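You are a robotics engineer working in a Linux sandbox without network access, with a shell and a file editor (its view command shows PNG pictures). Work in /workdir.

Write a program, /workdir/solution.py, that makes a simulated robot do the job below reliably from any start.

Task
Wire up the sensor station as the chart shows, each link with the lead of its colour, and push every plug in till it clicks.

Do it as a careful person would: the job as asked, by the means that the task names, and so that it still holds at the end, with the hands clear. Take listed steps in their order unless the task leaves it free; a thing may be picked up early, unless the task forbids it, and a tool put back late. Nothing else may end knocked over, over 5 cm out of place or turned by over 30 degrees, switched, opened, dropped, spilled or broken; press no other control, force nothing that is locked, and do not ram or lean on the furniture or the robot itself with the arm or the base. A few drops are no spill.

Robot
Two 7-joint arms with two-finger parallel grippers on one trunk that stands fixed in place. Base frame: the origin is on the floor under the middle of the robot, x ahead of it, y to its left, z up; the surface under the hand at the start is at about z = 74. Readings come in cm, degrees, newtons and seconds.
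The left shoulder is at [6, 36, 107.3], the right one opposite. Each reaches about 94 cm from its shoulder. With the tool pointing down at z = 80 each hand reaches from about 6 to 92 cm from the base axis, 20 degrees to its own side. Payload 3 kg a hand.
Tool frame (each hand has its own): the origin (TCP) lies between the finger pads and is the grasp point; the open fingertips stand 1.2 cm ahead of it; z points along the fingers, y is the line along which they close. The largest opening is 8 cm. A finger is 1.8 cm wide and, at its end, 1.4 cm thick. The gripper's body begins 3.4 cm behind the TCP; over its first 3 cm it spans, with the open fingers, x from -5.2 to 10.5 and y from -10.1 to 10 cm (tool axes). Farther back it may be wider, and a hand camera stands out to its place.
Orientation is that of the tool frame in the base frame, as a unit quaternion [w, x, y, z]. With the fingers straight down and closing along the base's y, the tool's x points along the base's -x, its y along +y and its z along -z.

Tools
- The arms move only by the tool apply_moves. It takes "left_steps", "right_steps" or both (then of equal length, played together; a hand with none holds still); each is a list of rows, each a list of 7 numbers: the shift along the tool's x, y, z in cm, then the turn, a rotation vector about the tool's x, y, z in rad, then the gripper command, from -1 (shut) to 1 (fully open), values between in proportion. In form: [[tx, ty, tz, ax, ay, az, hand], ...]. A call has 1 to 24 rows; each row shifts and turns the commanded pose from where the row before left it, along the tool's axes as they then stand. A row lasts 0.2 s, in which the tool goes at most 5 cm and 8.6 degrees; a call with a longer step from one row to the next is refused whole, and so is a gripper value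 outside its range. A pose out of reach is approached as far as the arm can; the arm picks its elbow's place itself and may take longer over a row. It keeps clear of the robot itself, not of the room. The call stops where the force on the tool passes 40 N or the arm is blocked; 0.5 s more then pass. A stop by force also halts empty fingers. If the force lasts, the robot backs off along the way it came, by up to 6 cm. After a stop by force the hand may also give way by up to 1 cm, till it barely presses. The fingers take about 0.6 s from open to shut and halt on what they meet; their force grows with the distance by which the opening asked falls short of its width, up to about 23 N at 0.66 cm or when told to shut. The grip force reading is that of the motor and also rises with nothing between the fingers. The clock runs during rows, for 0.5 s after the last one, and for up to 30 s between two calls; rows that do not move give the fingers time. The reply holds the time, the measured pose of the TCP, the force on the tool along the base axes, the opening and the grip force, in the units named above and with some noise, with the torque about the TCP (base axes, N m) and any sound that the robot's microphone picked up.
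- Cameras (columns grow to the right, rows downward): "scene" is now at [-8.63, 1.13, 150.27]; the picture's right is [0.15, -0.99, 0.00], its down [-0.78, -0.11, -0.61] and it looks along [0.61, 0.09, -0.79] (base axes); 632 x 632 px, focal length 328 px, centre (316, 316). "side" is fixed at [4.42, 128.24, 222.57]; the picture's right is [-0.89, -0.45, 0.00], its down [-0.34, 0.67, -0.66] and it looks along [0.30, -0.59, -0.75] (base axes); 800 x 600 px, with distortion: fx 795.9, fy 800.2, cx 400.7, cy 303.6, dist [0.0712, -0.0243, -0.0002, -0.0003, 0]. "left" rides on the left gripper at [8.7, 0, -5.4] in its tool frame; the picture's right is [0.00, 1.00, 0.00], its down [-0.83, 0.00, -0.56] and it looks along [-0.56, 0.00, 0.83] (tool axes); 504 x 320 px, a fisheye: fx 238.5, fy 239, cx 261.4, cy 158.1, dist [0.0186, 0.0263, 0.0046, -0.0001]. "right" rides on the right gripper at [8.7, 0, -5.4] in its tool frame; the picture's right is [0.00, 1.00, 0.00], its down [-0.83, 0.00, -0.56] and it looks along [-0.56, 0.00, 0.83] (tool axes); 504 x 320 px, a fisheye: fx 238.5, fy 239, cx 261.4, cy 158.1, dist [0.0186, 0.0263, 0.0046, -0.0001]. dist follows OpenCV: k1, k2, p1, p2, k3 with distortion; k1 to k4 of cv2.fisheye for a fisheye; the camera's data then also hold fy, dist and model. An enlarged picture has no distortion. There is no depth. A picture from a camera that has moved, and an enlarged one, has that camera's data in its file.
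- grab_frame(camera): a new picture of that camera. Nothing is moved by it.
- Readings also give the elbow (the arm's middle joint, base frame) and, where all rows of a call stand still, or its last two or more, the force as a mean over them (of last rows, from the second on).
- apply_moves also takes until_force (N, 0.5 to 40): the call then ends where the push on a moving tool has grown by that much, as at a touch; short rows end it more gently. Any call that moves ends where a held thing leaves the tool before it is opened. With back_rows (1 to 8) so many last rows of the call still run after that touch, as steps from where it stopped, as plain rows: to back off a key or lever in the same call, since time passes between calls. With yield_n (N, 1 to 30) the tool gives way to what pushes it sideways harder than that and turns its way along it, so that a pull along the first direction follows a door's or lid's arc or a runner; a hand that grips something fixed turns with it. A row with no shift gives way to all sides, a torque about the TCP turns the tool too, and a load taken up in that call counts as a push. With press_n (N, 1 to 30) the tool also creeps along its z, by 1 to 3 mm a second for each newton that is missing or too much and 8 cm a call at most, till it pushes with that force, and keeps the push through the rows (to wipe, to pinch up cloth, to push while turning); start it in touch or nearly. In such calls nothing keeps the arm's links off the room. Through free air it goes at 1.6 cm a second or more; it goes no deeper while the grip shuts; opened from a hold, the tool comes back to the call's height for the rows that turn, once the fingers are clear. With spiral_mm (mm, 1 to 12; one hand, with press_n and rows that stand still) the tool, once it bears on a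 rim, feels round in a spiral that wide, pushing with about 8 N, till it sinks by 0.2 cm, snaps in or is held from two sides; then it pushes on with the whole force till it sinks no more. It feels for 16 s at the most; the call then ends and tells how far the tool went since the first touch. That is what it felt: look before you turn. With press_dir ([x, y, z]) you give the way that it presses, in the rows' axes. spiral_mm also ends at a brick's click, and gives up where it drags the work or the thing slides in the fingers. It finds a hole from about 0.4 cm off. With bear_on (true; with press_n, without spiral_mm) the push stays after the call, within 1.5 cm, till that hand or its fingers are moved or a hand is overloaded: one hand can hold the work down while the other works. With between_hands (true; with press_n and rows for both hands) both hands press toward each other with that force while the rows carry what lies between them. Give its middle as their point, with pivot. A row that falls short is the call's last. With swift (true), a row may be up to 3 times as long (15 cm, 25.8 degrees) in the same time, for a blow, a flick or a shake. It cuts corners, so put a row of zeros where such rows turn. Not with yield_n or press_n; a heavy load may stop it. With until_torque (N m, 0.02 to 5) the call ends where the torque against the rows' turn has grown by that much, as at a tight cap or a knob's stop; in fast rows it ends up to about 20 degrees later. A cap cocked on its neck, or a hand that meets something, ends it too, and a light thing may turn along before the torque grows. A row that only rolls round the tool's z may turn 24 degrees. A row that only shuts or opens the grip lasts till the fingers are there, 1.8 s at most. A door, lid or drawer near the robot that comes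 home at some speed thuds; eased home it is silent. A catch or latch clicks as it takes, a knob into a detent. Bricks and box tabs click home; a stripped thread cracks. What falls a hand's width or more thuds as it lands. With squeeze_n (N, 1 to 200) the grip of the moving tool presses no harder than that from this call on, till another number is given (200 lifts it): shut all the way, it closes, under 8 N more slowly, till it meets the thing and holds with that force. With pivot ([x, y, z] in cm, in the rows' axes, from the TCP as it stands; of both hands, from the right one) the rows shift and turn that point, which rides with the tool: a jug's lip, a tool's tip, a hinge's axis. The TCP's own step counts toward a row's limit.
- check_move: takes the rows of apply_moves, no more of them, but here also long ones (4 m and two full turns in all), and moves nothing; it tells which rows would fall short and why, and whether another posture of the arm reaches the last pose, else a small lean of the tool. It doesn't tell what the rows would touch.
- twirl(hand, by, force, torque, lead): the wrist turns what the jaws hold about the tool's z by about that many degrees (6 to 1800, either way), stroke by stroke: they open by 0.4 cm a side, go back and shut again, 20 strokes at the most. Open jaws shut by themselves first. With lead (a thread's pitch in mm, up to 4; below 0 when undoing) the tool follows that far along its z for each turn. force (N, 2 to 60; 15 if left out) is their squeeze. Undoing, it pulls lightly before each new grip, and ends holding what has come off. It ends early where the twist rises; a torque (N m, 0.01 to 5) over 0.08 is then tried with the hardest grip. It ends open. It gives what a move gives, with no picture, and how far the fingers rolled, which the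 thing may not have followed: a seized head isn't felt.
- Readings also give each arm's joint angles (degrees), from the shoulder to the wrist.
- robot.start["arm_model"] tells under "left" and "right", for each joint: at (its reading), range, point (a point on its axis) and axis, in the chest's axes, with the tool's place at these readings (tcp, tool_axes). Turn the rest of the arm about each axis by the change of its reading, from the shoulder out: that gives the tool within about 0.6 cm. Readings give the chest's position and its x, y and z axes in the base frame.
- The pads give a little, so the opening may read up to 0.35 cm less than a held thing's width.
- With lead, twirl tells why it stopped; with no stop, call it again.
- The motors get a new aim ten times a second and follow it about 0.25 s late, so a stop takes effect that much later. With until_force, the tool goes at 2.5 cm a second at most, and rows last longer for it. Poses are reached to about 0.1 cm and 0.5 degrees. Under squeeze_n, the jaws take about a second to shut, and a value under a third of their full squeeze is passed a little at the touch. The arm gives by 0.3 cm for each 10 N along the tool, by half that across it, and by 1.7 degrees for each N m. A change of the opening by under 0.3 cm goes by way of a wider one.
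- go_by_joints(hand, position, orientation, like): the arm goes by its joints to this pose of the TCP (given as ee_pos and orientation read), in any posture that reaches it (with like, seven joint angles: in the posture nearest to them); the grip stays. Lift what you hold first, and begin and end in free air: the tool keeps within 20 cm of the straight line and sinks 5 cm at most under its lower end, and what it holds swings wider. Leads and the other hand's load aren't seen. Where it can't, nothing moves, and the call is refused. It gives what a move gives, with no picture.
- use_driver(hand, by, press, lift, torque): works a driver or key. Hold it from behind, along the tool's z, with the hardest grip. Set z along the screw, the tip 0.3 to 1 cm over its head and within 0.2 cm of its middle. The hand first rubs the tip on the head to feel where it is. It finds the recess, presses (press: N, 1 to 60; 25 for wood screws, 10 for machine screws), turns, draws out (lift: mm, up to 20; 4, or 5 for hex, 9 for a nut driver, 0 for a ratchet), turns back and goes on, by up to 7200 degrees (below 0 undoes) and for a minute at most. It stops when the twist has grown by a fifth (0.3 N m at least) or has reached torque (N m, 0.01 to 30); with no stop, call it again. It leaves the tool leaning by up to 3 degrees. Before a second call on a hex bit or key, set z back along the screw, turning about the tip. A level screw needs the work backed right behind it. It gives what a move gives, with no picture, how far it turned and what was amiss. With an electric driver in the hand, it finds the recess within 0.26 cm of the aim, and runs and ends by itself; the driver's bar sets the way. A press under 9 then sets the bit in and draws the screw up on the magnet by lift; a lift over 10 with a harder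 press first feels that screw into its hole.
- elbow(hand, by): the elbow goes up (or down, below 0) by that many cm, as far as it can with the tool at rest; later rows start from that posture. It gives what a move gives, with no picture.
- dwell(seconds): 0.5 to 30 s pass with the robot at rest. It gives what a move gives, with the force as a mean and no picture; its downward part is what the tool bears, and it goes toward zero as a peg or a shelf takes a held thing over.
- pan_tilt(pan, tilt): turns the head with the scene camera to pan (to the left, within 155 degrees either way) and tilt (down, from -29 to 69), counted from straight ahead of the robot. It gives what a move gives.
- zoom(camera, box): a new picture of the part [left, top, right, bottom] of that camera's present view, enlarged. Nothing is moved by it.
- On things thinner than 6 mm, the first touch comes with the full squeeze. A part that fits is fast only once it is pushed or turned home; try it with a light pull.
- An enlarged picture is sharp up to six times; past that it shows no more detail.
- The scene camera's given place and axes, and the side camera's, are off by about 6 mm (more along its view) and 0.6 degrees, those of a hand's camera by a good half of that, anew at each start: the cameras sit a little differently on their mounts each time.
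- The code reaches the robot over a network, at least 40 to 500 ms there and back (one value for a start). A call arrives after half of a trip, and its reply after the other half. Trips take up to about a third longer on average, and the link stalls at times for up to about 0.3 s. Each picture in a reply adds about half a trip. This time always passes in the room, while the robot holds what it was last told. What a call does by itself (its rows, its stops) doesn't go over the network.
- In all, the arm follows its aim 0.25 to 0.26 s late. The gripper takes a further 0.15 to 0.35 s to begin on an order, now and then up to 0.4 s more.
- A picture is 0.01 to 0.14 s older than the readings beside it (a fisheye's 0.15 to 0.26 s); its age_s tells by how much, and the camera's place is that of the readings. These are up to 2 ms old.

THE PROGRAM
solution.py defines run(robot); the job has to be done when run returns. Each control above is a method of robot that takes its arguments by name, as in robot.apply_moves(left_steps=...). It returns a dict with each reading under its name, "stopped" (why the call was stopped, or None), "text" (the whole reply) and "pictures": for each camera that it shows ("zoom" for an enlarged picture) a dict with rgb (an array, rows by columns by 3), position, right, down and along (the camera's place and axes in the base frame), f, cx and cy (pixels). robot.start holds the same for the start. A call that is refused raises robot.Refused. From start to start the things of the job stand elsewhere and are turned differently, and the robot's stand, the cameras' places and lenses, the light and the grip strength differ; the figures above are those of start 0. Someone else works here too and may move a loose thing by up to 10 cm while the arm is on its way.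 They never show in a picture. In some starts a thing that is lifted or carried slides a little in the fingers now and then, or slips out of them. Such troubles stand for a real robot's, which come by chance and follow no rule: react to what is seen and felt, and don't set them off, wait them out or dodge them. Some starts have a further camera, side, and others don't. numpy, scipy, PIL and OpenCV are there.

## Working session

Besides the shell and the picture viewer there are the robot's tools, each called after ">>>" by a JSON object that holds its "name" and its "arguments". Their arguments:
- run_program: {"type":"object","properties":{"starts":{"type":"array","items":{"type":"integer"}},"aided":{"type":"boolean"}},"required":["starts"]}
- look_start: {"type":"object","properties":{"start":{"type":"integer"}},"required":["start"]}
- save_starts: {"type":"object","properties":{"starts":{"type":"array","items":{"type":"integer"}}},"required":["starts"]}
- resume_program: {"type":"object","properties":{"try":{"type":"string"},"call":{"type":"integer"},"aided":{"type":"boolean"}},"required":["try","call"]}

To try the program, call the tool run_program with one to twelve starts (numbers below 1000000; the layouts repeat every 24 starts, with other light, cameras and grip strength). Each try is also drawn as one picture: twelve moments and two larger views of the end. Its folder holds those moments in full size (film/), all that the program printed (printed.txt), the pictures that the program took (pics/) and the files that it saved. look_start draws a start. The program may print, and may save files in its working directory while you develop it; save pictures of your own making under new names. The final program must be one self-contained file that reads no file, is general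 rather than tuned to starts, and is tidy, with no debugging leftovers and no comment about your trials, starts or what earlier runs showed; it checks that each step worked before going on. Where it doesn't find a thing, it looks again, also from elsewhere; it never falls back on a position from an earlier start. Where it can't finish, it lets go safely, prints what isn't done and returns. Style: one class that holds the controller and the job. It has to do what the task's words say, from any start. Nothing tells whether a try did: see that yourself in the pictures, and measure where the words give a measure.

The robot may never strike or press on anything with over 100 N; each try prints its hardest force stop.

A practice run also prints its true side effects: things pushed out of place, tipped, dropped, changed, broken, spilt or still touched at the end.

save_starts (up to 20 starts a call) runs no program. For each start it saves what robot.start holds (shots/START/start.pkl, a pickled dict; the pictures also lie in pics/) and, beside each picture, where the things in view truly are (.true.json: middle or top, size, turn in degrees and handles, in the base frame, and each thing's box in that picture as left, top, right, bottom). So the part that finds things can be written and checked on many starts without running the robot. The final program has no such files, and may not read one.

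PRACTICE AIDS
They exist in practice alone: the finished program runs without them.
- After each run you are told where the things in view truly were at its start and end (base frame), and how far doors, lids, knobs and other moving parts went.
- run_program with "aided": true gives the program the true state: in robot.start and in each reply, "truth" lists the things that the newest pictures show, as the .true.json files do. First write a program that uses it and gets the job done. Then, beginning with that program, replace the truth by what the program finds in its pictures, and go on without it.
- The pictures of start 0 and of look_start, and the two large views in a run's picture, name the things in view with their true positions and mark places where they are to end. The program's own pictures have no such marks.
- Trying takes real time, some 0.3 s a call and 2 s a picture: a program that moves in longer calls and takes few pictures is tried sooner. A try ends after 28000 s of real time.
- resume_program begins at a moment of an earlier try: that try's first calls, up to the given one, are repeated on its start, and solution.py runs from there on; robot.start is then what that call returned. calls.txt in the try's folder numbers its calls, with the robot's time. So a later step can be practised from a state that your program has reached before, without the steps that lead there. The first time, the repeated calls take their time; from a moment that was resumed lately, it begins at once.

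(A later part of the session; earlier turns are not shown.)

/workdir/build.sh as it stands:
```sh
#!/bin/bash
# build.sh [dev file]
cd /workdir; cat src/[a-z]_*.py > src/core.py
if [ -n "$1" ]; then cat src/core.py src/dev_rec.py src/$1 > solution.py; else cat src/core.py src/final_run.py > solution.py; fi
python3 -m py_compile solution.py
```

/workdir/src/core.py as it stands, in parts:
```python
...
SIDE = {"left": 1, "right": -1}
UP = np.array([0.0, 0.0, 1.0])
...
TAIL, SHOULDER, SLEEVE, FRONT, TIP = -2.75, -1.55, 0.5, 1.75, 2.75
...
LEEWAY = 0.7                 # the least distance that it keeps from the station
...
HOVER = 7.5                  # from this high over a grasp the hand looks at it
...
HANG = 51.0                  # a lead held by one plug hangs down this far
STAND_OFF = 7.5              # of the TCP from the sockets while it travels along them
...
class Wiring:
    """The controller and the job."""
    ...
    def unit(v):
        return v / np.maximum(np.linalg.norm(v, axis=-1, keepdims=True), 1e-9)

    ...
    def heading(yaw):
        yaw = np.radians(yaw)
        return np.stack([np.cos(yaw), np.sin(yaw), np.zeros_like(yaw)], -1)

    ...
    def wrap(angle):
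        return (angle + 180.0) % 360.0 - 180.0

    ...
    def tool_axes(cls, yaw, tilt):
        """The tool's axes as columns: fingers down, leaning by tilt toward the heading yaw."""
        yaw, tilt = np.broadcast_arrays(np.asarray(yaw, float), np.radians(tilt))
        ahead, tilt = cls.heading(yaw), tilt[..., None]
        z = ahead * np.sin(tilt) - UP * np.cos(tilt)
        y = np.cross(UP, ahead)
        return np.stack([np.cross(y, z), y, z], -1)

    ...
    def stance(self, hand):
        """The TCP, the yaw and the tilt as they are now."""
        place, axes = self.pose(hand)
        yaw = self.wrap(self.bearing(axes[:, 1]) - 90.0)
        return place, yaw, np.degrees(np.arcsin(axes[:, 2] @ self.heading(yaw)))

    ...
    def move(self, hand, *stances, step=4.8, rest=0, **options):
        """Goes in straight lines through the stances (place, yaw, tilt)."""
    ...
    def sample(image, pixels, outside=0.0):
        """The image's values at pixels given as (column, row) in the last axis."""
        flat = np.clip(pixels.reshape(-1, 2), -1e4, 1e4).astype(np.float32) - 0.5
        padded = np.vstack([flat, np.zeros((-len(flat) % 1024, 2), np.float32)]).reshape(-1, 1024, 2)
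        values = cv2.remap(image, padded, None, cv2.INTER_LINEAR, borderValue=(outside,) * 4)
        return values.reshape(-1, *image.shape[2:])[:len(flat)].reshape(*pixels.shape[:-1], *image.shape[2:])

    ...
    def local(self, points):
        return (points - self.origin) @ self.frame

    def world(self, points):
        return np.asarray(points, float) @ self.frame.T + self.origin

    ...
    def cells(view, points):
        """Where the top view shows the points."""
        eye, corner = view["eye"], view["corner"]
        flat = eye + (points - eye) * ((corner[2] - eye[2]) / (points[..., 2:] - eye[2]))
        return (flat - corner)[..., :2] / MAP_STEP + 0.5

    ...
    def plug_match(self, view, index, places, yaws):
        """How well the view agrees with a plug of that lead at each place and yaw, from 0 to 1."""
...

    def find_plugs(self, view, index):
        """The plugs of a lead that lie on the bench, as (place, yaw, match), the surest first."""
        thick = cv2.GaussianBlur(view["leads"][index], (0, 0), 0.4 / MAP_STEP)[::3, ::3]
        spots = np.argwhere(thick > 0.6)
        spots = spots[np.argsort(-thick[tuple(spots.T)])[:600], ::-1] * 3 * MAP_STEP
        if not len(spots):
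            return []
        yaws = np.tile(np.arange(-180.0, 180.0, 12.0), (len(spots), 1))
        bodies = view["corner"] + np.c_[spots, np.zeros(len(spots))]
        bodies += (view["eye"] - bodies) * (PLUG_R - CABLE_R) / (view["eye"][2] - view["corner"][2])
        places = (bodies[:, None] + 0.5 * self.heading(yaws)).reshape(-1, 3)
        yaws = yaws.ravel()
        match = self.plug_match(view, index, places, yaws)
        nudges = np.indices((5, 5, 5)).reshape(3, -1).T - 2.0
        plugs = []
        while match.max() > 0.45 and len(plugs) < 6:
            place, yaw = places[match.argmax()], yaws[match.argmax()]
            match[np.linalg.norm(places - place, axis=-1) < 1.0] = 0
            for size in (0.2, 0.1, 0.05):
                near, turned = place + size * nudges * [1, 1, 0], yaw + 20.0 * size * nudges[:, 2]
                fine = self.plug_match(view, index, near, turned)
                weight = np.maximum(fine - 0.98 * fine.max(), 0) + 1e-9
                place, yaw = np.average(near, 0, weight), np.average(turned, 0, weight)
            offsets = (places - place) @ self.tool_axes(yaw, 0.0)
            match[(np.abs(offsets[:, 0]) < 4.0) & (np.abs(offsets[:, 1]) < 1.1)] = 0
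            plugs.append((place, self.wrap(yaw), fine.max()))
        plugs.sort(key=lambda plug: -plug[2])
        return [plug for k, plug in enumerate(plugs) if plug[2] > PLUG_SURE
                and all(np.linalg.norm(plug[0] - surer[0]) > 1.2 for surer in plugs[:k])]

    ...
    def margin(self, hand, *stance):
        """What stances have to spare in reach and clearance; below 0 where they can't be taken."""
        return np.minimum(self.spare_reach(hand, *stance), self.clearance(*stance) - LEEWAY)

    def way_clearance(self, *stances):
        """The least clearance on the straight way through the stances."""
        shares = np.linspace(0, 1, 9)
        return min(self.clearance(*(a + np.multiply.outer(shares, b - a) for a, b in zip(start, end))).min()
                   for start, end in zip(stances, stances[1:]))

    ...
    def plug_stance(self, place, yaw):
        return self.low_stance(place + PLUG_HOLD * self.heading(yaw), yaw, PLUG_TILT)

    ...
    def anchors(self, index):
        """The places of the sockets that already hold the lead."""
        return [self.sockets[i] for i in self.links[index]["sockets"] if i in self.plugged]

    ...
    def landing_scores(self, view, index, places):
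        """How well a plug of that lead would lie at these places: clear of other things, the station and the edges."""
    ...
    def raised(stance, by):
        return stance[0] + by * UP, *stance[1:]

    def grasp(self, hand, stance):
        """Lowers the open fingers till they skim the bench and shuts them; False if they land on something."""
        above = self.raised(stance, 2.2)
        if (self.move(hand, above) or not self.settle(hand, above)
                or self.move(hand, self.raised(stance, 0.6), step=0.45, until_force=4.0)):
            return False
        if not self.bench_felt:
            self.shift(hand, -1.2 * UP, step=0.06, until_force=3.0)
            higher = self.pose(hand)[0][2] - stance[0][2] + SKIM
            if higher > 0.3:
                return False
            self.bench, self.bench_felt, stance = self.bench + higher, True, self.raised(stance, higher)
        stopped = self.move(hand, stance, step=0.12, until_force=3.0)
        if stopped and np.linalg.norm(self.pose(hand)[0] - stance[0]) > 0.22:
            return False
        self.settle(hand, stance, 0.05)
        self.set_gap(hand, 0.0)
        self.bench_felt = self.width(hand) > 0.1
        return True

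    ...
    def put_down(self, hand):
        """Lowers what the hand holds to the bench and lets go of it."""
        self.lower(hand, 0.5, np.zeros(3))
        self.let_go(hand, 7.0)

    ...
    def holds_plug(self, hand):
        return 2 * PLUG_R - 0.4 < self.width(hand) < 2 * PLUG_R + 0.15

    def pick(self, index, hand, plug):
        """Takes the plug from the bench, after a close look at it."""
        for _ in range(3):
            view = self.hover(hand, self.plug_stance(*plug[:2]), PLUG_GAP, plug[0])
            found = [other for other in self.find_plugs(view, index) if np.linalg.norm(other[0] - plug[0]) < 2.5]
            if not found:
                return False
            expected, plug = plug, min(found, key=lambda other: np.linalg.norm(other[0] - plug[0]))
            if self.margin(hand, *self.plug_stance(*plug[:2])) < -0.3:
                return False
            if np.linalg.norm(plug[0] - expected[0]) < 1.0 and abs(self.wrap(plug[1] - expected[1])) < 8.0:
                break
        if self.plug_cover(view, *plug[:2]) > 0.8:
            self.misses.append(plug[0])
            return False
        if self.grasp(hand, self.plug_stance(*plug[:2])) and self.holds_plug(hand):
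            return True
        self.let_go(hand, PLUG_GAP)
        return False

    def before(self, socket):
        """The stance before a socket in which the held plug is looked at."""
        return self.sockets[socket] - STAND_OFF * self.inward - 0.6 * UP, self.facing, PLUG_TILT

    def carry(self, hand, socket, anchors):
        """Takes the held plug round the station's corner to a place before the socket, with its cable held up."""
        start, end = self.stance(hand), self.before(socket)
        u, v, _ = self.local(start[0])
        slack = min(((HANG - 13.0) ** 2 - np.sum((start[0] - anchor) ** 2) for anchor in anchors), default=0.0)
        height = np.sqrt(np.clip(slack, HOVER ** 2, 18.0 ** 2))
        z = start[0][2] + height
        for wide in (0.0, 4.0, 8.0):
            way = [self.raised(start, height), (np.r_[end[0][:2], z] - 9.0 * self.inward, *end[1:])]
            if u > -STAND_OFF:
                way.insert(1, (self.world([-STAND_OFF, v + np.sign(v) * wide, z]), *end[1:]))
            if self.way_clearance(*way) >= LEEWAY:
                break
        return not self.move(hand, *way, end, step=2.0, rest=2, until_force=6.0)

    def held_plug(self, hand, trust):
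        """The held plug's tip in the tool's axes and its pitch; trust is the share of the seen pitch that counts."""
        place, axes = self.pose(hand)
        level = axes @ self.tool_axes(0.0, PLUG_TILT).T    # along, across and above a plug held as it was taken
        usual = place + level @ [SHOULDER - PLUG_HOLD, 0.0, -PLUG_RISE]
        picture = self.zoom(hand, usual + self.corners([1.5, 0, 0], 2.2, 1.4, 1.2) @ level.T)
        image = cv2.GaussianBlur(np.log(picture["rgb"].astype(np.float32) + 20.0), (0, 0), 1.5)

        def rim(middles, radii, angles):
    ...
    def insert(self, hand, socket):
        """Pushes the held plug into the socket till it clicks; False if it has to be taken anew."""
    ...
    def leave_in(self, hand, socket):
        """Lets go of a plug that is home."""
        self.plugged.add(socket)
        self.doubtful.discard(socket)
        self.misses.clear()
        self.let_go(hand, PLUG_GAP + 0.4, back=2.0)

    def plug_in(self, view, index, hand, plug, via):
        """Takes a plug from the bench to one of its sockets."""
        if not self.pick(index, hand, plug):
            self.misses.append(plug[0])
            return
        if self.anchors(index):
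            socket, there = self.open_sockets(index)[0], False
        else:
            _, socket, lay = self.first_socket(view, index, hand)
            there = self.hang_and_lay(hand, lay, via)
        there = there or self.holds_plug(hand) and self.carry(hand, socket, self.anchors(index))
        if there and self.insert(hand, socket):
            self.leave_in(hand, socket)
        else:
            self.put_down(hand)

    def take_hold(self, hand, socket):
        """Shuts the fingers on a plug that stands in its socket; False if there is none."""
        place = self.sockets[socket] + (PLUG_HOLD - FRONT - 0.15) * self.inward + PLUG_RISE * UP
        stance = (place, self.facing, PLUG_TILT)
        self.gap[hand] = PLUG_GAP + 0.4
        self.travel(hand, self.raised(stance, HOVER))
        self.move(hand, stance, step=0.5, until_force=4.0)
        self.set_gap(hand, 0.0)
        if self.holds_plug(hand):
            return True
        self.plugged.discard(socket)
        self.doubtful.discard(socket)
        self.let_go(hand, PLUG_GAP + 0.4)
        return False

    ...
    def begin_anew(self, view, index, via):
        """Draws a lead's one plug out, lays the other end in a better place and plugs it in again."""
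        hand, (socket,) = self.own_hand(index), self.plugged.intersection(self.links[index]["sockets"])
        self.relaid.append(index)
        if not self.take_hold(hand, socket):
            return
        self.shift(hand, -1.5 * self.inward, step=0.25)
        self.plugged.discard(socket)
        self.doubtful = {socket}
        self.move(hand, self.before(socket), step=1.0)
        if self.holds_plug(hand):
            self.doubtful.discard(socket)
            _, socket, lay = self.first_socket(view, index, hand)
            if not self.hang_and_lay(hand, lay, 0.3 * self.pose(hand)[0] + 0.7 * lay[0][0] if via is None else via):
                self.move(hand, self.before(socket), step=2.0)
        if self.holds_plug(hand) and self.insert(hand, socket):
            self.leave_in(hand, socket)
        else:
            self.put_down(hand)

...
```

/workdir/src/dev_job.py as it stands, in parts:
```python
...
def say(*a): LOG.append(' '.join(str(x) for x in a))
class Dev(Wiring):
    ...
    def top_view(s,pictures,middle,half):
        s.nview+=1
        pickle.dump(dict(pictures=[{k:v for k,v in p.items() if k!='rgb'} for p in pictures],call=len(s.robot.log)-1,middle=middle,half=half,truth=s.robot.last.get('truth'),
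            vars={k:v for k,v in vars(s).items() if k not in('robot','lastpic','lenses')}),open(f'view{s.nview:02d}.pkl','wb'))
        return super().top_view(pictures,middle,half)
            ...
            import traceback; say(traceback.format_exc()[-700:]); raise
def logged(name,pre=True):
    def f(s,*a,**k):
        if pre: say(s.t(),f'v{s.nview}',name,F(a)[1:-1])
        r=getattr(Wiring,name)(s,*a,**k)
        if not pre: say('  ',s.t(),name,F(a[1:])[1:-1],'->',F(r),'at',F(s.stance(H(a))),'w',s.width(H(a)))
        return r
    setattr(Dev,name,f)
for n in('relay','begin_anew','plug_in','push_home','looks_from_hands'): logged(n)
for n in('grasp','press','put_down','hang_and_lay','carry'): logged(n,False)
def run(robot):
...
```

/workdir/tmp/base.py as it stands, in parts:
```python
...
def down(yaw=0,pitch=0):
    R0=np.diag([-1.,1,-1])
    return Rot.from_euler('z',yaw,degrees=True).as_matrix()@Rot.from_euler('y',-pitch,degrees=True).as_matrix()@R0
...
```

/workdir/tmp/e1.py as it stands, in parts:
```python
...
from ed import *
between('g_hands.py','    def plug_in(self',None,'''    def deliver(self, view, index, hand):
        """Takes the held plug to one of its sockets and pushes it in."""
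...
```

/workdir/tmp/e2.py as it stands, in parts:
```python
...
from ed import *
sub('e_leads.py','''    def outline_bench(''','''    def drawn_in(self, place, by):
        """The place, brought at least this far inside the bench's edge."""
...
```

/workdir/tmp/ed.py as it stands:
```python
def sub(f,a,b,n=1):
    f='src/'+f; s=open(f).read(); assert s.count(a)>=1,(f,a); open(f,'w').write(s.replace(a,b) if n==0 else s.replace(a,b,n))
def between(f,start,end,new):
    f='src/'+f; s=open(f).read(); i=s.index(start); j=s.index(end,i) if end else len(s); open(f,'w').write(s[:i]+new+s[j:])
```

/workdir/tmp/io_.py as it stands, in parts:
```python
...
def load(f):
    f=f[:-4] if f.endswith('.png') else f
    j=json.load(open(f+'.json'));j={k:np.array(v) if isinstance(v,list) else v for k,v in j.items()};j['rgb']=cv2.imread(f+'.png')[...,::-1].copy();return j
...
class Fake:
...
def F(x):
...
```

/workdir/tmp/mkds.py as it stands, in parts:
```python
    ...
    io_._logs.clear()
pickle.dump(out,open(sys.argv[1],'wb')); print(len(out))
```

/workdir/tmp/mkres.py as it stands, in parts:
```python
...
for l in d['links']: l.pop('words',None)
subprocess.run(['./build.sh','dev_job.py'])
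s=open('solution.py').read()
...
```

```bash
cd /workdir && python3 - <<'E'
import sys; sys.path[:0]=['tmp']
from ed import *
between('e_leads.py','    def find_plugs(self','        thick = cv2','''    def fit_plug(self, view, index, place, yaw):
        """The plug that agrees best with the view near this place and yaw, as (place, yaw, match)."""
        nudges = np.indices((5, 5, 5)).reshape(3, -1).T - 2.0
        for size in (0.2, 0.2, 0.1, 0.05):
            near, turned = place + size * nudges * [1, 1, 0], yaw + 20.0 * size * nudges[:, 2]
            match = self.plug_match(view, index, near, turned)
            weight = np.maximum(match - 0.98 * match.max(), 0) + 1e-9
            place, yaw = np.average(near, 0, weight), np.average(turned, 0, weight)
        return place, self.wrap(yaw), match.max()

    def tail_match(self, view, index, place, yaw):
        """How clearly the lead's cable runs on from a plug's tail, straight or bent, from 0 to 1."""
        rays = self.heading(yaw + np.arange(90.0, 271.0, 5.0))[:, None] * np.linspace(1.2, 2.6, 8)[:, None]
        points = place + TAIL * self.heading(yaw) + rays
        return self.sample(view["leads"][index], self.cells(view, points)).mean(-1).max()

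    def find_plugs(self, view, index):
        """The plugs of a lead that lie on the bench, as (place, yaw, match), the surest first."""
''')
between('e_leads.py','''        nudges = np.indices((5, 5, 5)).reshape(3, -1).T - 2.0
        plugs = []''','        plugs.sort(','''        plugs = []
        while match.max() > 0.45 and len(plugs) < 6:
            place, yaw = places[match.argmax()], yaws[match.argmax()]
            match[np.linalg.norm(places - place, axis=-1) < 1.0] = 0
            # A plug as grey as its metal looks much the same either way round: the cable tells its ends apart.
            plug = max((self.fit_plug(view, index, place, yaw + turn) for turn in (0.0, 180.0)),
                       key=lambda plug: plug[2] + 0.2 * self.tail_match(view, index, *plug[:2]))
            offsets = (places - plug[0]) @ self.tool_axes(plug[1], 0.0)
            match[(np.abs(offsets[:, 0]) < 4.0) & (np.abs(offsets[:, 1]) < 1.1)] = 0
            plugs.append(plug)
''')
sub('g_hands.py','''< 8.0:
                break
        if self.plug_cover''','''< 8.0:
                break
        else:
            return False
        if self.plug_cover''')
sub('g_hands.py','"""Takes the plug from the bench, after a close look at it."""','"""Takes the plug from the bench, once a close look agrees with the look before it."""')
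between('g_hands.py','    def carry(self','    def held_plug','''    def way_round(self, index, start, socket):
        """The stances round the station's corner from the bench to a socket, with the lead's cable held up."""
        end = self.before(socket)
        u, v, _ = self.local(start[0])
        slack = min(((HANG - 13.0) ** 2 - np.sum((start[0] - anchor) ** 2) for anchor in self.anchors(index)), default=0)
        height = np.sqrt(np.clip(slack, HOVER ** 2, 18.0 ** 2))
        z = start[0][2] + height
        for wide in (0.0, 4.0, 8.0):
            way = [self.raised(start, height), (np.r_[end[0][:2], z] - 9.0 * self.inward, *end[1:])]
            if u > -STAND_OFF:
                way.insert(1, (self.world([-STAND_OFF, v + np.sign(v) * wide, z]), *end[1:]))
            if self.way_clearance(*way) >= LEEWAY:
                break
        return [*way, end]

    def carry(self, index, hand, socket):
        """Takes the held plug to its place before the socket; False if something holds it back."""
        return not self.move(hand, *self.way_round(index, self.stance(hand), socket), step=2.0, rest=2, until_force=6.0)

    def lay_aside(self, view, index, hand, socket):
        """Takes a plug that wouldn't go in back to a free place beside the station and puts it down."""
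        if self.holds_plug(hand):
            u, v = (x.ravel() for x in np.meshgrid(np.arange(-8.0, 5.0, 2.0), np.arange(10.0, 25.0, 2.0)))
            places = self.world(np.c_[u, SIDE[hand] * (self.solids[0, 1, 1] + v), 0 * u + self.bench])
            yaws = self.facing + SIDE[hand] * 45.0 + 0 * u
            spans = np.linalg.norm(places - [*self.anchors(index), self.sockets[socket]][0], axis=-1)
            scores = (self.landing_scores(view, index, places) - 3.0 * np.maximum(spans - 32.0, 0.0)
                      + 3.0 * np.minimum(self.margin(hand, *self.plug_stance(places, yaws)), 2.5))
            way = self.way_round(index, self.plug_stance(places[scores.argmax()], yaws[0]), socket)
            self.move(hand, *way[::-1], step=2.0, until_force=6.0)
        self.put_down(hand)

''')
between('g_hands.py','''        there = there or self.holds_plug(hand) and self.carry''','    def take_hold','''        if not (there or self.holds_plug(hand) and self.carry(index, hand, socket)):
            self.put_down(hand)
        elif self.insert(hand, socket):
            self.leave_in(hand, socket)
        else:
            self.lay_aside(view, index, hand, socket)

''')
sub('g_hands.py','''        if self.holds_plug(hand) and self.insert(hand, socket):
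            self.leave_in(hand, socket)
        else:
            self.put_down(hand)''','''        if self.holds_plug(hand) and self.insert(hand, socket):
            self.leave_in(hand, socket)
        else:
            self.lay_aside(view, index, hand, socket)''')
E
cat src/[a-z]_*.py > src/core.py; awk 'length>120{print FILENAME": "FNR}' src/[a-z]_*.py; diff src_032/g_hands.py src/g_hands.py | head -5
cat > tmp/syn.py <<'E'
"""drawn grey plugs with bent cables: old and new finder"""
import sys,importlib.util; sys.path[:0]=['src','tmp']
from io_ import *; from core import *
sp=importlib.util.spec_from_file_location('old','src_032/core.py'); old=importlib.util.module_from_spec(sp); sp.loader.exec_module(old)
W=[old.Wiring(Fake(0)),Wiring(Fake(0))]; w=W[1]; rng=np.random.default_rng(0)
for kind in('close','scene'):
    res=np.zeros((2,3),int); err=[[],[]]
    for n in range(150):
        yaw=rng.uniform(-180,180); c=np.array([70,50,74.75]); ax=w.heading(yaw)
        eye=c-10.3*ax+10.8*UP if kind=='close' else np.array([-7.6,.8,151.8])
        v=dict(eye=eye,corner=np.array([61,41,74.23])); im=np.zeros((720,720),np.uint8)
        def seg(a,b,ra,rb):
            d=w.unit(b-a); s=w.unit(np.cross(d,UP)); t=np.cross(s,d); an=np.radians(np.arange(0,360,20))[:,None]; ring=np.cos(an)*s+np.sin(an)*t
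            cv2.fillConvexPoly(im,cv2.convexHull(np.round(w.cells(v,np.vstack([a+ra*ring,b+rb*ring]))*4-.5).astype(np.int32)),255)
        for a,b,ra,rb in((-2.75,-1.75,.3,.5),(-1.75,1.75,.75,.72),(1.75,2.75,.42,.36)): seg(c+a*ax,c+b*ax,ra,rb)
        p=c-2.75*ax; y=yaw+180+rng.normal(0,20); cu=rng.normal(0,12); up=rng.uniform(-.15,.4)
        for k in range(10):
            q=p+w.heading(y)+up*UP; q[2]=max(q[2],74.23); seg(p,q,.23,.23); p=q; y+=cu; up-=.1
        m=cv2.GaussianBlur(cv2.resize(im,(180,180),interpolation=cv2.INTER_AREA).astype(np.float32)/255,(0,0),.6 if kind=='close' else 1.3); m=np.clip(m*1.4,0,1)
        v.update(leads=[m],metal=m,seen=np.ones_like(m))
        for i,x in enumerate(W):
            P=[p for p in x.find_plugs(v,0) if np.linalg.norm(p[0]-c)<2]
            r=2 if not P else 0 if abs(w.wrap(P[0][1]-yaw))<30 else 1; res[i,r]+=1
            if r==0: err[i].append([*((P[0][0]-c)@w.tool_axes(yaw,0))[:2],w.wrap(P[0][1]-yaw)])
    print(kind,'right/reversed/missed old',res[0],'new',res[1],'rms',[np.sqrt(np.mean(np.square(e),0)) for e in err])
E
python3 tmp/syn.py
```

```text
src/g_hands.py: 133
104c104
<         """Takes the plug from the bench, after a close look at it."""
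---
>         """Takes the plug from the bench, once a close look agrees with the look before it."""
114a115,116
close right/reversed/missed old [130  20   0] new [150   0   0] rms [array([0.08, 0.02, 1.92]), array([0.09, 0.02, 1.99])]
scene right/reversed/missed old [144   6   0] new [150   0   0] rms [array([0.17, 0.01, 2.29]), array([0.19, 0.02, 2.39])]
```

```bash
cd /workdir && python3 - <<'E'
import sys; sys.path[:0]=['tmp']
from ed import *
sub('g_hands.py','''        end = self.before(socket)
        u, v, _ = self.local(start[0])
        slack = min(((HANG - 13.0) ** 2 - np.sum((start[0] - anchor) ** 2) for anchor in self.anchors(index)), default=0)
''','''        end, anchors = self.before(socket), self.anchors(index)
        u, v, _ = self.local(start[0])
        slack = min(((HANG - 13.0) ** 2 - np.sum((start[0] - anchor) ** 2) for anchor in anchors), default=0.0)
''')
sub('dev_job.py',"for n in('grasp','press','put_down','hang_and_lay','carry'): logged(n,False)","for n in('grasp','press','put_down','hang_and_lay','carry','lay_aside'): logged(n,False)")
sub('dev_job.py',"if k not in('robot','lastpic','lenses')}","if k not in('robot','lastpic','lenses','tips','lastblack')}")
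s=open('src/dev_job.py').read().replace("def logged(name","""def _insert(s,hand,socket):
    if not hasattr(s,'forced'): s.forced=set(); s.rng=np.random.default_rng(int(abs(s.sockets.sum())*1e4))
    idx=[i for i,l in enumerate(s.links) if socket in l['sockets']][0]
    if socket not in s.forced:
        s.forced.add(socket)
        if s.rng.random()<(0.6 if s.anchors(idx) else 0.2): say('   STOP: FORCED'); return False
    return Wiring.insert(s,hand,socket)
Dev.insert=_insert
def logged(name""")
open('src/dev_force.py','w').write(s)
E
./build.sh dev_force.py && grep -c 'def lay_aside' solution.py
```

```text
1
```

>>> {"name": "run_program", "arguments": {"starts": [240,242,245,249,253,262], "aided": true}}

```text
start 240: the program ran to its end; ended at 1129 s after 439 calls; force stops 0; side effects: none; picture: runs/034_start240/film.png
truly, at the start (base frame, cm): orange lead middle [53.9, 57.6, 74.2]; orange plug middle [67.6, 58.2, 74.7], turned 84.0 degrees; orange plug middle [67.1, 54.0, 74.7], turned 84.0 degrees; grey lead middle [69.8, 42.9, 74.3]; grey plug middle [81.8, 49.5, 74.7], turned 110.0 degrees; grey plug middle [83.3, 45.3, 74.7], turned 109.0 degrees; purple lead middle [70.2, -26.0, 74.3]; purple plug middle [82.1, -19.1, 74.7], turned 113.0 degrees; purple plug middle [83.7, -23.1, 74.7], turned 110.0 degrees; green lead middle [61.5, -34.7, 74.3]; green plug middle [74.8, -32.6, 74.7], turned 94.0 degrees; green plug middle [75.0, -34.2, 74.7], turned 97.0 degrees; wiring chart middle [94.4, 10.0, 95.3], turned -90.0 degrees
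truly, at the end (base frame, cm): orange lead middle [56.2, 22.5, 76.1]; orange plug middle [67.3, 33.0, 78.0], turned 90.0 degrees; orange plug middle [67.3, 12.6, 77.9], turned 91.0 degrees; grey lead middle [54.9, 20.6, 75.3]; grey plug middle [67.3, 25.5, 78.0], turned 90.0 degrees; grey plug middle [67.3, 17.8, 78.0], turned -90.0 degrees; purple lead middle [55.4, 0.8, 76.2]; purple plug middle [67.3, -5.5, 78.0], turned -90.0 degrees; purple plug middle [67.3, 2.2, 78.0], turned 90.0 degrees; green lead middle [57.1, -2.0, 76.8]; green plug middle [67.3, -13.0, 78.0], turned -90.0 degrees; green plug middle [67.3, 7.4, 78.1], turned -87.0 degrees
The station is wired as the chart shows; every plug has clicked.
plugged [0, 1, 2, 3, 4, 5, 6, 7] drags 3 anew 2 picks 10 presses 10 t 1128.7 real 2056

start 242: the program ran to its end; ended at 1438 s after 534 calls; force stops 0; side effects: none; picture: runs/034_start242/film.png
truly, at the start (base frame, cm): orange lead middle [61.1, 67.5, 74.3]; orange plug middle [73.6, 61.7, 74.7], turned 56.0 degrees; orange plug middle [71.1, 58.0, 74.7], turned 56.0 degrees; grey lead middle [76.5, 47.1, 74.3]; grey plug middle [88.4, 54.1, 74.7], turned 111.0 degrees; grey plug middle [90.0, 49.9, 74.7], turned 111.0 degrees; purple lead middle [61.3, -9.8, 74.3]; purple plug middle [74.5, -13.6, 74.7], turned 65.0 degrees; purple plug middle [72.6, -17.6, 74.7], turned 65.0 degrees; green lead middle [77.9, -25.5, 74.3]; green plug middle [91.0, -21.2, 74.7], turned 99.0 degrees; green plug middle [91.7, -25.5, 74.7], turned 99.0 degrees
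truly, at the end (base frame, cm): orange lead middle [60.2, 27.2, 75.8]; orange plug middle [72.3, 17.6, 78.0], turned 90.0 degrees; orange plug middle [72.2, 38.0, 78.0], turned -91.0 degrees; grey lead middle [61.2, 22.3, 76.1]; grey plug middle [72.3, 22.8, 78.0], turned 90.0 degrees; grey plug middle [72.3, 30.5, 78.0], turned -90.0 degrees; purple lead middle [63.8, 8.1, 75.9]; purple plug middle [72.3, -0.5, 78.0], turned -90.0 degrees; purple plug middle [72.3, 7.2, 78.0], turned 90.0 degrees; green lead middle [62.5, 5.3, 76.3]; green plug middle [72.3, -8.0, 78.0], turned -90.0 degrees; green plug middle [72.3, 12.4, 78.0], turned -90.0 degrees
The station is wired as the chart shows; every plug has clicked.
plugged [0, 1, 2, 3, 4, 5, 6, 7] drags 5 anew 5 picks 10 presses 13 t 1437.4 real 2615

start 245: the program ran to its end; ended at 1874 s after 664 calls; force stops 0; side effects: none; picture: runs/034_start245/film.png
truly, at the start (base frame, cm): orange lead middle [77.8, 48.4, 74.3]; orange plug middle [89.8, 53.7, 74.7], turned 117.0 degrees; orange plug middle [91.7, 49.8, 74.7], turned 117.0 degrees; grey lead middle [62.6, 42.7, 74.3]; grey plug middle [76.2, 44.4, 74.7], turned 88.0 degrees; grey plug middle [76.1, 40.0, 74.7], turned 88.0 degrees; purple lead middle [66.1, -28.5, 74.6]; purple plug middle [77.1, -20.3, 74.8], turned 114.0 degrees; purple plug middle [79.7, -25.1, 74.8], turned 115.0 degrees; green lead middle [74.5, -29.2, 74.4]; green plug middle [87.2, -31.4, 74.7], turned 66.0 degrees; green plug middle [87.2, -36.1, 74.7], turned 70.0 degrees; wiring chart middle [94.4, 10.0, 95.3], turned -90.0 degrees
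truly, at the end (base frame, cm): orange lead middle [60.3, 20.0, 77.7]; orange plug middle [67.3, 33.0, 78.0], turned -89.0 degrees; orange plug middle [67.3, 12.6, 78.0], turned -87.0 degrees; grey lead middle [57.4, 24.9, 75.8]; grey plug middle [67.3, 17.8, 78.0], turned 90.0 degrees; grey plug middle [67.3, 25.5, 78.0], turned -89.0 degrees; purple lead middle [55.6, 1.4, 75.6]; purple plug middle [67.2, -5.5, 78.0], turned 91.0 degrees; purple plug middle [67.3, 2.2, 78.0], turned 90.0 degrees; green lead middle [55.3, -3.1, 75.8]; green plug middle [67.3, -13.0, 78.0], turned -90.0 degrees; green plug middle [67.3, 7.4, 77.9], turned -89.0 degrees
The station is wired as the chart shows; every plug has clicked.
plugged [0, 1, 2, 3, 4, 5, 6, 7] drags 8 anew 2 picks 13 presses 15 t 1872.9 real 3242

start 249: the program ran to its end; ended at 1201 s after 404 calls; force stops 1, the hardest at 40 N; side effects: none; picture: runs/034_start249/film.png
truly, at the start (base frame, cm): orange lead middle [60.8, 55.9, 74.3]; orange plug middle [74.6, 55.0, 74.7], turned 77.0 degrees; orange plug middle [73.6, 50.7, 74.7], turned 77.0 degrees; grey lead middle [72.7, 46.4, 74.3]; grey plug middle [86.2, 43.4, 74.7], turned 64.0 degrees; grey plug middle [84.3, 39.4, 74.7], turned 64.0 degrees; purple lead middle [78.3, -20.9, 74.3]; purple plug middle [92.0, -21.9, 74.7], turned 77.0 degrees; purple plug middle [91.0, -26.2, 74.7], turned 77.0 degrees; green lead middle [62.9, -37.7, 74.3]; green plug middle [75.1, -31.5, 74.7], turned 107.0 degrees; green plug middle [76.5, -35.7, 74.7], turned 107.0 degrees
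truly, at the end (base frame, cm): orange lead middle [56.8, 21.9, 76.3]; orange plug middle [67.3, 33.0, 78.0], turned 90.0 degrees; orange plug middle [67.3, 12.6, 78.1], turned 90.0 degrees; grey lead middle [54.7, 20.2, 77.2]; grey plug middle [67.3, 17.8, 78.0], turned 92.0 degrees; grey plug middle [67.3, 25.5, 78.1], turned -89.0 degrees; purple lead middle [55.3, 0.8, 76.4]; purple plug middle [67.3, -5.5, 78.0], turned -90.0 degrees; purple plug middle [67.3, 2.2, 78.0], turned 89.0 degrees; green lead middle [56.7, -2.8, 76.5]; green plug middle [67.3, 7.4, 78.0], turned -90.0 degrees; green plug middle [67.3, -13.0, 77.9], turned -91.0 degrees
The station is wired as the chart shows; every plug has clicked.
plugged [0, 1, 2, 3, 4, 5, 6, 7] drags 2 anew 0 picks 12 presses 9 t 1199.6 real 1861

start 253: the program ran to its end; ended at 1075 s after 423 calls; force stops 0; side effects: none; picture: runs/034_start253/film.png
truly, at the start (base frame, cm): orange lead middle [76.1, 55.7, 74.3]; orange plug middle [87.9, 60.2, 74.7], turned 118.0 degrees; orange plug middle [90.0, 56.2, 74.7], turned 118.0 degrees; grey lead middle [66.2, 50.6, 74.3]; grey plug middle [79.9, 50.0, 74.7], turned 78.0 degrees; grey plug middle [79.0, 45.7, 74.7], turned 78.0 degrees; purple lead middle [57.2, -14.5, 74.3]; purple plug middle [70.7, -11.8, 74.7], turned 91.0 degrees; purple plug middle [70.8, -16.1, 74.7], turned 92.0 degrees; green lead middle [76.2, -18.8, 74.3]; green plug middle [90.1, -17.5, 74.7], turned 68.0 degrees; green plug middle [88.4, -21.6, 74.7], turned 68.0 degrees
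truly, at the end (base frame, cm): orange lead middle [57.2, 26.9, 75.7]; orange plug middle [67.3, 17.6, 78.1], turned 94.0 degrees; orange plug middle [67.3, 38.0, 78.0], turned 91.0 degrees; grey lead middle [57.5, 21.2, 77.0]; grey plug middle [67.3, 22.8, 78.0], turned 90.0 degrees; grey plug middle [67.3, 30.5, 78.0], turned -90.0 degrees; purple lead middle [63.6, 10.1, 77.6]; purple plug middle [67.3, -0.5, 78.0], turned -90.0 degrees; purple plug middle [67.3, 7.2, 78.0], turned 90.0 degrees; green lead middle [56.3, 1.0, 76.0]; green plug middle [67.3, 12.4, 78.0], turned -90.0 degrees; green plug middle [67.3, -8.0, 78.0], turned -92.0 degrees
The station is wired as the chart shows; every plug has clicked.
plugged [0, 1, 2, 3, 4, 5, 6, 7] drags 5 anew 0 picks 10 presses 10 t 1074.9 real 1783

start 262: the program ran to its end; ended at 1304 s after 484 calls; force stops 0; side effects: none; picture: runs/034_start262/film.png
truly, at the start (base frame, cm): orange lead middle [75.0, 54.6, 74.3]; orange plug middle [88.7, 52.9, 74.7], turned 74.0 degrees; orange plug middle [87.4, 48.7, 74.7], turned 73.0 degrees; grey lead middle [60.9, 37.2, 74.3]; grey plug middle [72.7, 44.3, 74.7], turned 112.0 degrees; grey plug middle [74.4, 40.2, 74.7], turned 112.0 degrees; purple lead middle [67.9, -18.7, 74.3]; purple plug middle [81.6, -19.8, 74.7], turned 77.0 degrees; purple plug middle [80.5, -24.1, 74.7], turned 76.0 degrees; green lead middle [80.2, -34.6, 74.3]; green plug middle [92.7, -29.1, 74.7], turned 104.0 degrees; green plug middle [93.9, -33.4, 74.7], turned 104.0 degrees
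truly, at the end (base frame, cm): orange lead middle [56.5, 23.1, 76.0]; orange plug middle [67.3, 12.6, 78.0], turned 89.0 degrees; orange plug middle [67.3, 33.0, 78.0], turned 91.0 degrees; grey lead middle [55.3, 19.3, 76.1]; grey plug middle [67.3, 17.8, 78.1], turned 90.0 degrees; grey plug middle [67.2, 25.5, 78.0], turned -90.0 degrees; purple lead middle [56.4, -5.4, 76.2]; purple plug middle [67.3, 2.2, 78.0], turned -90.0 degrees; purple plug middle [67.3, -5.5, 78.0], turned -90.0 degrees; green lead middle [56.7, -2.8, 76.2]; green plug middle [67.3, 7.4, 78.0], turned -90.0 degrees; green plug middle [67.3, -13.0, 77.9], turned -86.0 degrees
The station is wired as the chart shows; every plug has clicked.
plugged [0, 1, 2, 3, 4, 5, 6, 7] drags 5 anew 1 picks 12 presses 9 t 1303.4 real 2305
```

```bash
cd /workdir && python3 tmp/st.py 034 | cut -c1-150 | grep -A1 -E '==|FORCED|STOP|<|lost|down' | grep -v '^--'; grep -B8 -A8 'STOP #' runs/034_start249/steps.txt | cut -c1-220
```

```text
== 034_start240
#49 v1 PLUG 1 L (82 50 20) g1.39 P
#131 v7 PLUG 0 L (77 55 14) g1.39 STOP:FORCED down
#160 v9 PLUG 0 L (71 58 22) g1.38 P
#212 v13 PLUG 3 R (79 -38 -13) g1.37 STOP:FORCED down
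#240 v15 relay 2 R (73 -27 47 15) (88 -44 119 0 36) (63 -28 0 15) g0.32
#316 v21 begin_anew V 3 <pop> P
#337 v22 PLUG 2 R (79 -38 1) g1.34 P
#388 v26 begin_anew V 3 <pop> P
#411 v27 PLUG 3 R (78 -39 -57) g1.39 P
== 034_start242
#48 v1 relay 2 R (68 -15 -9 3) (84 -39 124 0 40) (64 -17 0 3) g0.34
#173 v11 PLUG 3 R (79 -32 17) g1.43 STOP:FORCED down
#199 v13 begin_anew V 3 <pop> P
#222 v14 PLUG 3 R (80 -31 29) g1.37 P
#296 v20 begin_anew V 1 <pop> P
#319 v21 begin_anew V 1 <pop> P
#343 v22 relay 0 L (68 62 -22 3) (79 67 125 0 42) (66 40 0 3) g0.28
#418 v28 PLUG 0 L (74 66 20) g1.36 STOP:FORCED down
#441 v30 PLUG 0 L (76 56 62) g1.38 P
#466 v32 begin_anew V 1 <pop> P
#489 v33 begin_anew V 1 <pop> P
#511 v34 PLUG 1 L (77 62 34) g1.39 P
== 034_start245
#49 v1 relay 1 L (64 45 -9 3) (86 59 118 0 34) (60 43 0 3) g0.35
#153 v9 PLUG 2 R (81 -39 0) g1.38 STOP:FORCED down
#180 v11 PLUG 2 R (75 -34 -9) g1.41 pitch-7.00 p! P
#208 v13 PLUG 2 R (67 -36 -12) g1.4 STOP:FORCED down
#235 v15 PLUG 2 R (72 -34 -8) g1.45 P
#259 v17 PLUG 3 R (87 -36 -37) g1.39 STOP:FORCED down
#286 v19 PLUG 3 R (77 -39 -42) g1.41 p! p! p! p! pitch5.00 P
#333 v21 PLUG 3 R (75 -37 -15) g1.38 STOP:FORCED down
#356 v23 PLUG 3 R (70 -34 -56) g1.41 P
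#510 v35 begin_anew V 0 <pop> P
#532 v36 begin_anew V 0 <pop> P
#555 v37 PLUG 1 L (74 55 10) g1.38 P
#611 v41 PLUG 0 L (62 59 52) g1.39 STOP:FORCED down
#637 v43 PLUG 0 L (73 55 -20) g1.41 P
== 034_start249
#49 v1 PLUG 3 R (76 -35 16) g1.35 STOP:FORCED down
#74 v3 PLUG 3 R (75 -32 16) g1.35 p! P
#103 v5 PLUG 3 R (77 -37 -28) g1.36 STOP:FORCED down
#129 v7 PLUG 3 R (74 -34 -38) g1.37 P
#204 v13 PLUG 2 R (76 -33 -21) g1.38 STOP:FORCED down
#227 v15 PLUG 2 R (71 -36 -32) g1.36 P
#281 v19 PLUG 0 L (70 59 34) g1.37 STOP:FORCED down
#307 v21 PLUG 0 L (72 54 11) g1.36 P
== 034_start253
#51 v1 relay 2 R (63 -16 0 3) (89 -39 122 0 38) (63 -23 0 3) 47 -17 g0.32
#216 v15 PLUG 0 L (76 68 3) g1.39 STOP:FORCED down
#243 v17 PLUG 0 L (74 61 64) g1.42 pitch-5.00 p! P
#347 v25 PLUG 3 R (78 -33 -58) g1.38 STOP:FORCED down
#371 v27 PLUG 3 R (72 -38 23) g1.41 P
== 034_start262
#49 v1 relay 2 R (65 -21 8 3) (88 -43 114 0 30) (63 -28 0 3) g0.37
#102 v5 PLUG 0 L (82 62 30) g1.38 STOP:FORCED down
#129 v7 PLUG 0 L (73 56 43) g1.38 P
#205 v13 PLUG 1 L (76 53 18) g1.38 STOP:FORCED down
#230 v15 PLUG 1 L (73 57 41) g1.38 P
#317 v23 begin_anew V 2 <pop> P
#340 v24 relay 3 R (86 -34 3 15) (74 -42 123 0 40) (61 -15 0 15) g0.3
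#410 v30 PLUG 3 R (73 -44 -39) g1.4 STOP:FORCED down
#433 v32 PLUG 3 R (71 -38 -46) g1.39 P
```

```bash
cd /workdir && python3 - <<'E'
import pickle,numpy as np
L=pickle.load(open('runs/034_start249/log.pkl','rb'))
for i,(n,kw,r) in enumerate(L):
    if r.get('stopped') and n=='apply_moves':
        h='left' if 'left_steps' in kw else 'right'
        print(i,h,{k:v for k,v in kw.items() if 'steps' not in k and k!='press_dir'},r[h+'_ee_pos'],r[h+'_force'],r[h+'_gripper_width'],r['stopped'][:130])
E
sed -n 1,30p runs/034_start249/steps.txt | cut -c1-170
```

```text
55 right {'until_force': 3.0} [75.35, -35.97, 75.45] [0.8, 0.7, 0.5] 2.36 stopped in row 13 (right hand): the force on the tool changed by as much as was asked; the commanded pose now lies on the row's li
93 right {'press_n': 15.0, 'spiral_mm': 5.0} [66.15, -12.95, 78.53] [0.8, -0.4, 0.1] 1.36 stopped in row 3 (right hand): it sank and bears again, or is held from two sides; the commanded pose is now the measured one
145 right {'press_n': 15.0, 'spiral_mm': 5.0} [66.18, 7.44, 78.82] [-0.9, 0.5, -0.3] 1.37 stopped in row 3 (right hand): it sank and bears again, or is held from two sides; the commanded pose is now the measured one
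195 right {'press_n': 15.0, 'spiral_mm': 5.0} [66.33, -5.51, 78.86] [-0.4, -0.1, -2.0] 1.36 stopped in row 3 (right hand): it sank and bears again, or is held from two sides; the commanded pose is now the measured one
235 right {'until_force': 3.0} [69.99, -35.57, 75.45] [-0.2, 0.3, -0.3] 2.43 stopped in row 6 (right hand): the force on the tool passed its limit at 40 N (the readings are from after the stop); the commande
244 right {'press_n': 15.0, 'spiral_mm': 5.0} [66.3, 2.26, 78.8] [-1.5, -0.8, -0.5] 1.35 stopped in row 3 (right hand): it sank and bears again, or is held from two sides; the commanded pose is now the measured one
272 left {'press_n': 15.0, 'spiral_mm': 5.0} [66.44, 32.97, 78.64] [0.6, 0.3, -0.1] 1.38 stopped in row 3 (left hand): it sank and bears again, or is held from two sides; the commanded pose is now the measured one
322 left {'press_n': 15.0, 'spiral_mm': 5.0} [66.56, 12.62, 78.78] [0.2, 1.7, -1.0] 1.36 stopped in row 3 (left hand): it sank and bears again, or is held from two sides; the commanded pose is now the measured one
372 left {'press_n': 15.0, 'spiral_mm': 5.0} [66.54, 25.46, 78.93] [-0.6, 1.2, 0.5] 1.37 stopped in row 3 (left hand): it sank and bears again, or is held from two sides; the commanded pose is now the measured one
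395 left {'press_n': 15.0, 'spiral_mm': 5.0} [66.35, 17.8, 78.81] [-0.6, 0.9, -1.2] 1.38 stopped in row 3 (left hand): it sank and bears again, or is held from two sides; the commanded pose is now the measured one
   joints #2 t3 [-12.9, -44.3, -27.2, 149.8, -19.6, 72.2, -26.9] [30.07, 59.98, 109.98] None
   joints #46 t64 [-12.9, -44.6, -27.5, 149.9, -19.8, 72.1, -26.9] [29.98, 60.06, 109.99] None
#49 t66 v1 plug_in V 3 right ([76.2 -35.2 74.8] 16.05 1.00) None
   #58 t87 grasp ([75.4 -35.9 75.6] 17.70 17.00) -> True at ([75.4 -36.0 75.5] 17.72 17.04) w 1.35
   #62 t120 hang_and_lay (([78.2 -43.1 128.5] 0.06 45.00) ([78.2 -43.1 123.5] 0.06 45.00) ([61.4 -12.8 77.4] 0.06 17.00)) None -> True at ([61.1 -12.7 77.4] 0.23 16.55) w
   STOP: FORCED
   hook #70 t151 1 -> 0 [0.0, 0.0] []
   #70 t151 put_down  -> None at ([70.4 -35.6 83.5] -45.19 17.17) w 2.36
   #70 t151 lay_aside 3 right 0 -> None at ([70.4 -35.6 83.5] -45.19 17.17) w 2.36
#74 t155 v3 plug_in V 3 right ([75.4 -32.1 74.8] 16.18 0.99) None
   #83 t172 grasp ([74.6 -32.7 75.5] 16.19 17.00) -> True at ([74.6 -32.7 75.5] 16.16 16.73) w 1.35
   #88 t208 hang_and_lay (([86.4 -43.8 128.5] 0.06 45.00) ([86.4 -43.8 123.5] 0.06 45.00) ([61.4 -12.8 77.4] 0.06 17.00)) None -> True at ([61.4 -12.5 77.5] -0.24 16.80) 
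   held 1 [ 3.6   0.   -0.82] (-2.00) true (array([ 1.02, -0.03, -0.72]), 92, -90.0)
   #93 t218 press 15.00 -> False at ([66.2 -12.9 78.5] -0.26 18.53) w 1.36
    #94 t218 heard: snap
   #94 t220 press 20.00 -> True at ([66.3 -12.9 78.5] -0.28 18.06) w 1.36
   hook #98 t226 2 -> 0 [0.0, 0.0] []
   joints #100 t231 [-12.7, -44.4, -27.3, 149.7, -19.9, 72.4, -26.8] [30.04, -60.01, 110.04] None
#103 t233 v5 plug_in V 3 right ([76.6 -37.2 74.8] -27.99 1.00) None
   #113 t251 grasp ([75.8 -37.3 75.5] -27.97 17.00) -> True at ([75.8 -37.3 75.6] -28.05 17.35) w 1.36
   #116 t293 carry right 3 -> True at ([61.3 7.3 77.3] -0.02 17.02) w 1.36
   STOP: FORCED
   hook #125 t340 3 -> 0 [0.0, 0.0] []
   #125 t340 put_down  -> None at ([72.6 -33.7 83.3] -45.03 16.76) w 2.45
   #125 t340 lay_aside 3 right 3 -> None at ([72.6 -33.7 83.3] -45.03 16.76) w 2.45
#129 t344 v7 plug_in V 3 right ([73.5 -33.6 74.8] -38.11 1.00) None
   #139 t362 grasp ([72.8 -33.5 75.5] -37.65 17.00) -> True at ([72.8 -33.5 75.5] -37.71 16.69) w 1.37
   #141 t400 carry right 3 -> True at ([61.6 7.5 77.2] -0.23 17.25) w 1.37
   held 2 [ 3.6   0.   -0.85] (-1.00) true (array([ 1.12,  0.04, -0.85]), 91, -91.0)
    #145 t404 heard: snap
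```

```bash
cd /workdir && sed -i "s/^pickle.dump(out,open(sys.argv\[1\],'wb'))/import gzip; pickle.dump(out,gzip.open(sys.argv[1],'wb'))/" tmp/mkds.py && python3 tmp/mkds.py tmp/ds034.gz 034 | tail -3 && cat > tmp/evds.py <<'E'
import sys,gzip,importlib.util; sys.path[:0]=['src','tmp']
from io_ import *; from core import *
sp=importlib.util.spec_from_file_location('old','src_032/core.py'); old=importlib.util.module_from_spec(sp); sp.loader.exec_module(old)
W=[old.Wiring(Fake(0)),Wiring(Fake(0))]; w=W[1]; R={}; E={}
for f in sys.argv[1:]:
  for d in pickle.load(gzip.open(f)):
    lead,metal,seen=(d[k].astype(np.float32)/255 for k in('lead','metal','seen')); c=np.array(d['t']['centre']); yaw=d['t']['yaw']-90
    for mode in(('grey',) if d['col']=='grey' else ('colour','as grey')):
        both=np.maximum(lead,metal)
        v=dict(eye=d['eye'],corner=d['corner'],seen=seen,leads=[both if mode=='as grey' else lead],metal=both if mode=='as grey' else metal); got=[]
        for i,x in enumerate(W):
            P=sorted([p for p in x.find_plugs(v,0) if np.linalg.norm((p[0]-c)[:2])<1.3],key=lambda p:np.linalg.norm(p[0]-c))
            if mode=='colour' and i==0 and P: yaw=P[0][1] if abs(w.wrap(2*(P[0][1]-yaw)))>60 else yaw+180*(abs(w.wrap(P[0][1]-yaw))>90)
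            r=2 if not P else 0 if abs(w.wrap(P[0][1]-yaw))<90 else 1; key=(mode,'close' if d['k']==1 else 'scene'); R.setdefault(key,np.zeros((2,3),int))[i,r]+=1; got.append(r)
            if r==0: E.setdefault(key,[[],[]])[i].append([*((P[0][0]-c)@w.tool_axes(yaw,0))[:2],w.wrap(P[0][1]-yaw)])
        if got[1]==1 or got[0]<got[1]: print(d['f'],mode,d['col'],d['k'],c,d['t']['yaw'],got,F(P[:1]))
for k in sorted(R): print(k,'old',R[k][0],'new',R[k][1],*[np.median(np.abs(e),0) for e in E[k]])
E
python3 tmp/evds.py tmp/ds034.gz
```

```text
250
runs/034_start240/view03.pkl grey grey 3 [76.9 57.3 74.8] -56.0 [1, 1] (([77.2 57.5 74.8] 34.90 1.00))
runs/034_start240/view04.pkl grey grey 1 [76.9 57.3 74.8] -56.0 [1, 1] (([77.0 57.3 74.8] 34.62 1.00))
runs/034_start240/view22.pkl as grey purple 3 [ 74.2 -35.   74.8] -120.0 [1, 1] (([74.0 -35.1 74.8] 150.56 0.89))
runs/034_start242/view18.pkl grey grey 3 [67.5 37.  74.8] -137.0 [1, 1] (([67.5 36.9 74.8] -48.77 1.00))
runs/034_start242/view18.pkl grey grey 3 [85.1 54.  74.8] -97.0 [1, 1] (([85.2 54.0 74.8] -6.33 0.99))
runs/034_start242/view19.pkl grey grey 1 [85.1 54.  74.8] -97.0 [1, 1] (([85.1 54.0 74.8] -6.43 1.00))
runs/034_start245/view03.pkl grey grey 3 [71.  48.1 74.8] -58.0 [1, 1] (([70.9 47.8 74.8] 32.50 1.00))
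runs/034_start245/view03.pkl grey grey 3 [76.4 53.6 74.8] -81.0 [1, 1] (([76.2 53.3 74.8] 8.63 1.00))
runs/034_start245/view07.pkl grey grey 3 [70.3 48.6 74.8] -48.0 [1, 1] (([70.1 48.1 74.8] 41.43 1.00))
runs/034_start245/view07.pkl grey grey 3 [75.8 54.6 74.8] -104.0 [1, 1] (([75.7 54.3 74.8] -16.21 0.99))
runs/034_start245/view29.pkl grey grey 3 [76.8 51.8 74.8] -4.0 [1, 1] (([76.8 51.6 74.8] 83.71 0.95))
runs/034_start245/view29.pkl grey grey 3 [74.4 55.  74.8] -79.0 [1, 1] (([74.1 54.7 74.8] 11.08 1.00))
runs/034_start245/view33.pkl grey grey 3 [74.7 55.9 74.8] -79.0 [1, 1] (([74.2 55.5 74.8] 9.32 0.90))
runs/034_start245/view38.pkl grey grey 1 [74.4 55.2 74.8] -79.0 [1, 1] (([74.1 55.1 74.8] 9.42 0.99))
runs/034_start249/view25.pkl grey grey 3 [77.3 52.2 74.8] -96.0 [1, 1] (([77.2 51.9 74.8] -5.93 1.00))
runs/034_start249/view26.pkl grey grey 1 [77.3 52.2 74.8] -96.0 [1, 1] (([77.3 52.0 74.8] -5.85 1.00))
runs/034_start253/view13.pkl as grey orange 3 [64.1 46.2 74.8] 114.0 [0, 1] (([64.1 46.2 74.8] -155.67 0.89))
runs/034_start253/view21.pkl grey grey 3 [73.3 61.  74.8] -88.0 [1, 1] (([73.2 61.3 74.8] -1.03 0.96))
runs/034_start253/view22.pkl grey grey 1 [73.3 61.  74.8] -88.0 [1, 1] (([73.3 61.0 74.8] 1.46 0.96))
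runs/034_start262/view11.pkl grey grey 3 [73.  48.1 74.8] -86.0 [1, 1] (([72.9 48.3 74.8] 3.53 0.99))
runs/034_start262/view11.pkl grey grey 3 [77.  53.3 74.8] -90.0 [1, 1] (([77.0 53.5 74.8] 0.04 0.99))
runs/034_start262/view12.pkl grey grey 1 [77.  53.3 74.8] -90.0 [1, 1] (([77.0 53.4 74.8] -0.06 0.99))
('as grey', 'close') old [51  4  0] new [55  0  0] [0.11 0.08 0.82] [0.1  0.08 0.89]
('as grey', 'scene') old [131   3   6] new [133   2   5] [0.14 0.19 0.71] [0.14 0.19 0.8 ]
('colour', 'close') old [55  0  0] new [55  0  0] [0.1  0.08 0.89] [0.1  0.08 0.9 ]
('colour', 'scene') old [136   0   4] new [136   0   4] [0.13 0.19 0.76] [0.13 0.19 0.79]
('grey', 'close') old [7 6 0] new [7 6 0] [0.07 0.07 0.82] [0.09 0.07 0.82]
('grey', 'scene') old [23 15  4] new [24 14  4] [0.16 0.11 0.36] [0.15 0.11 0.4 ]
```

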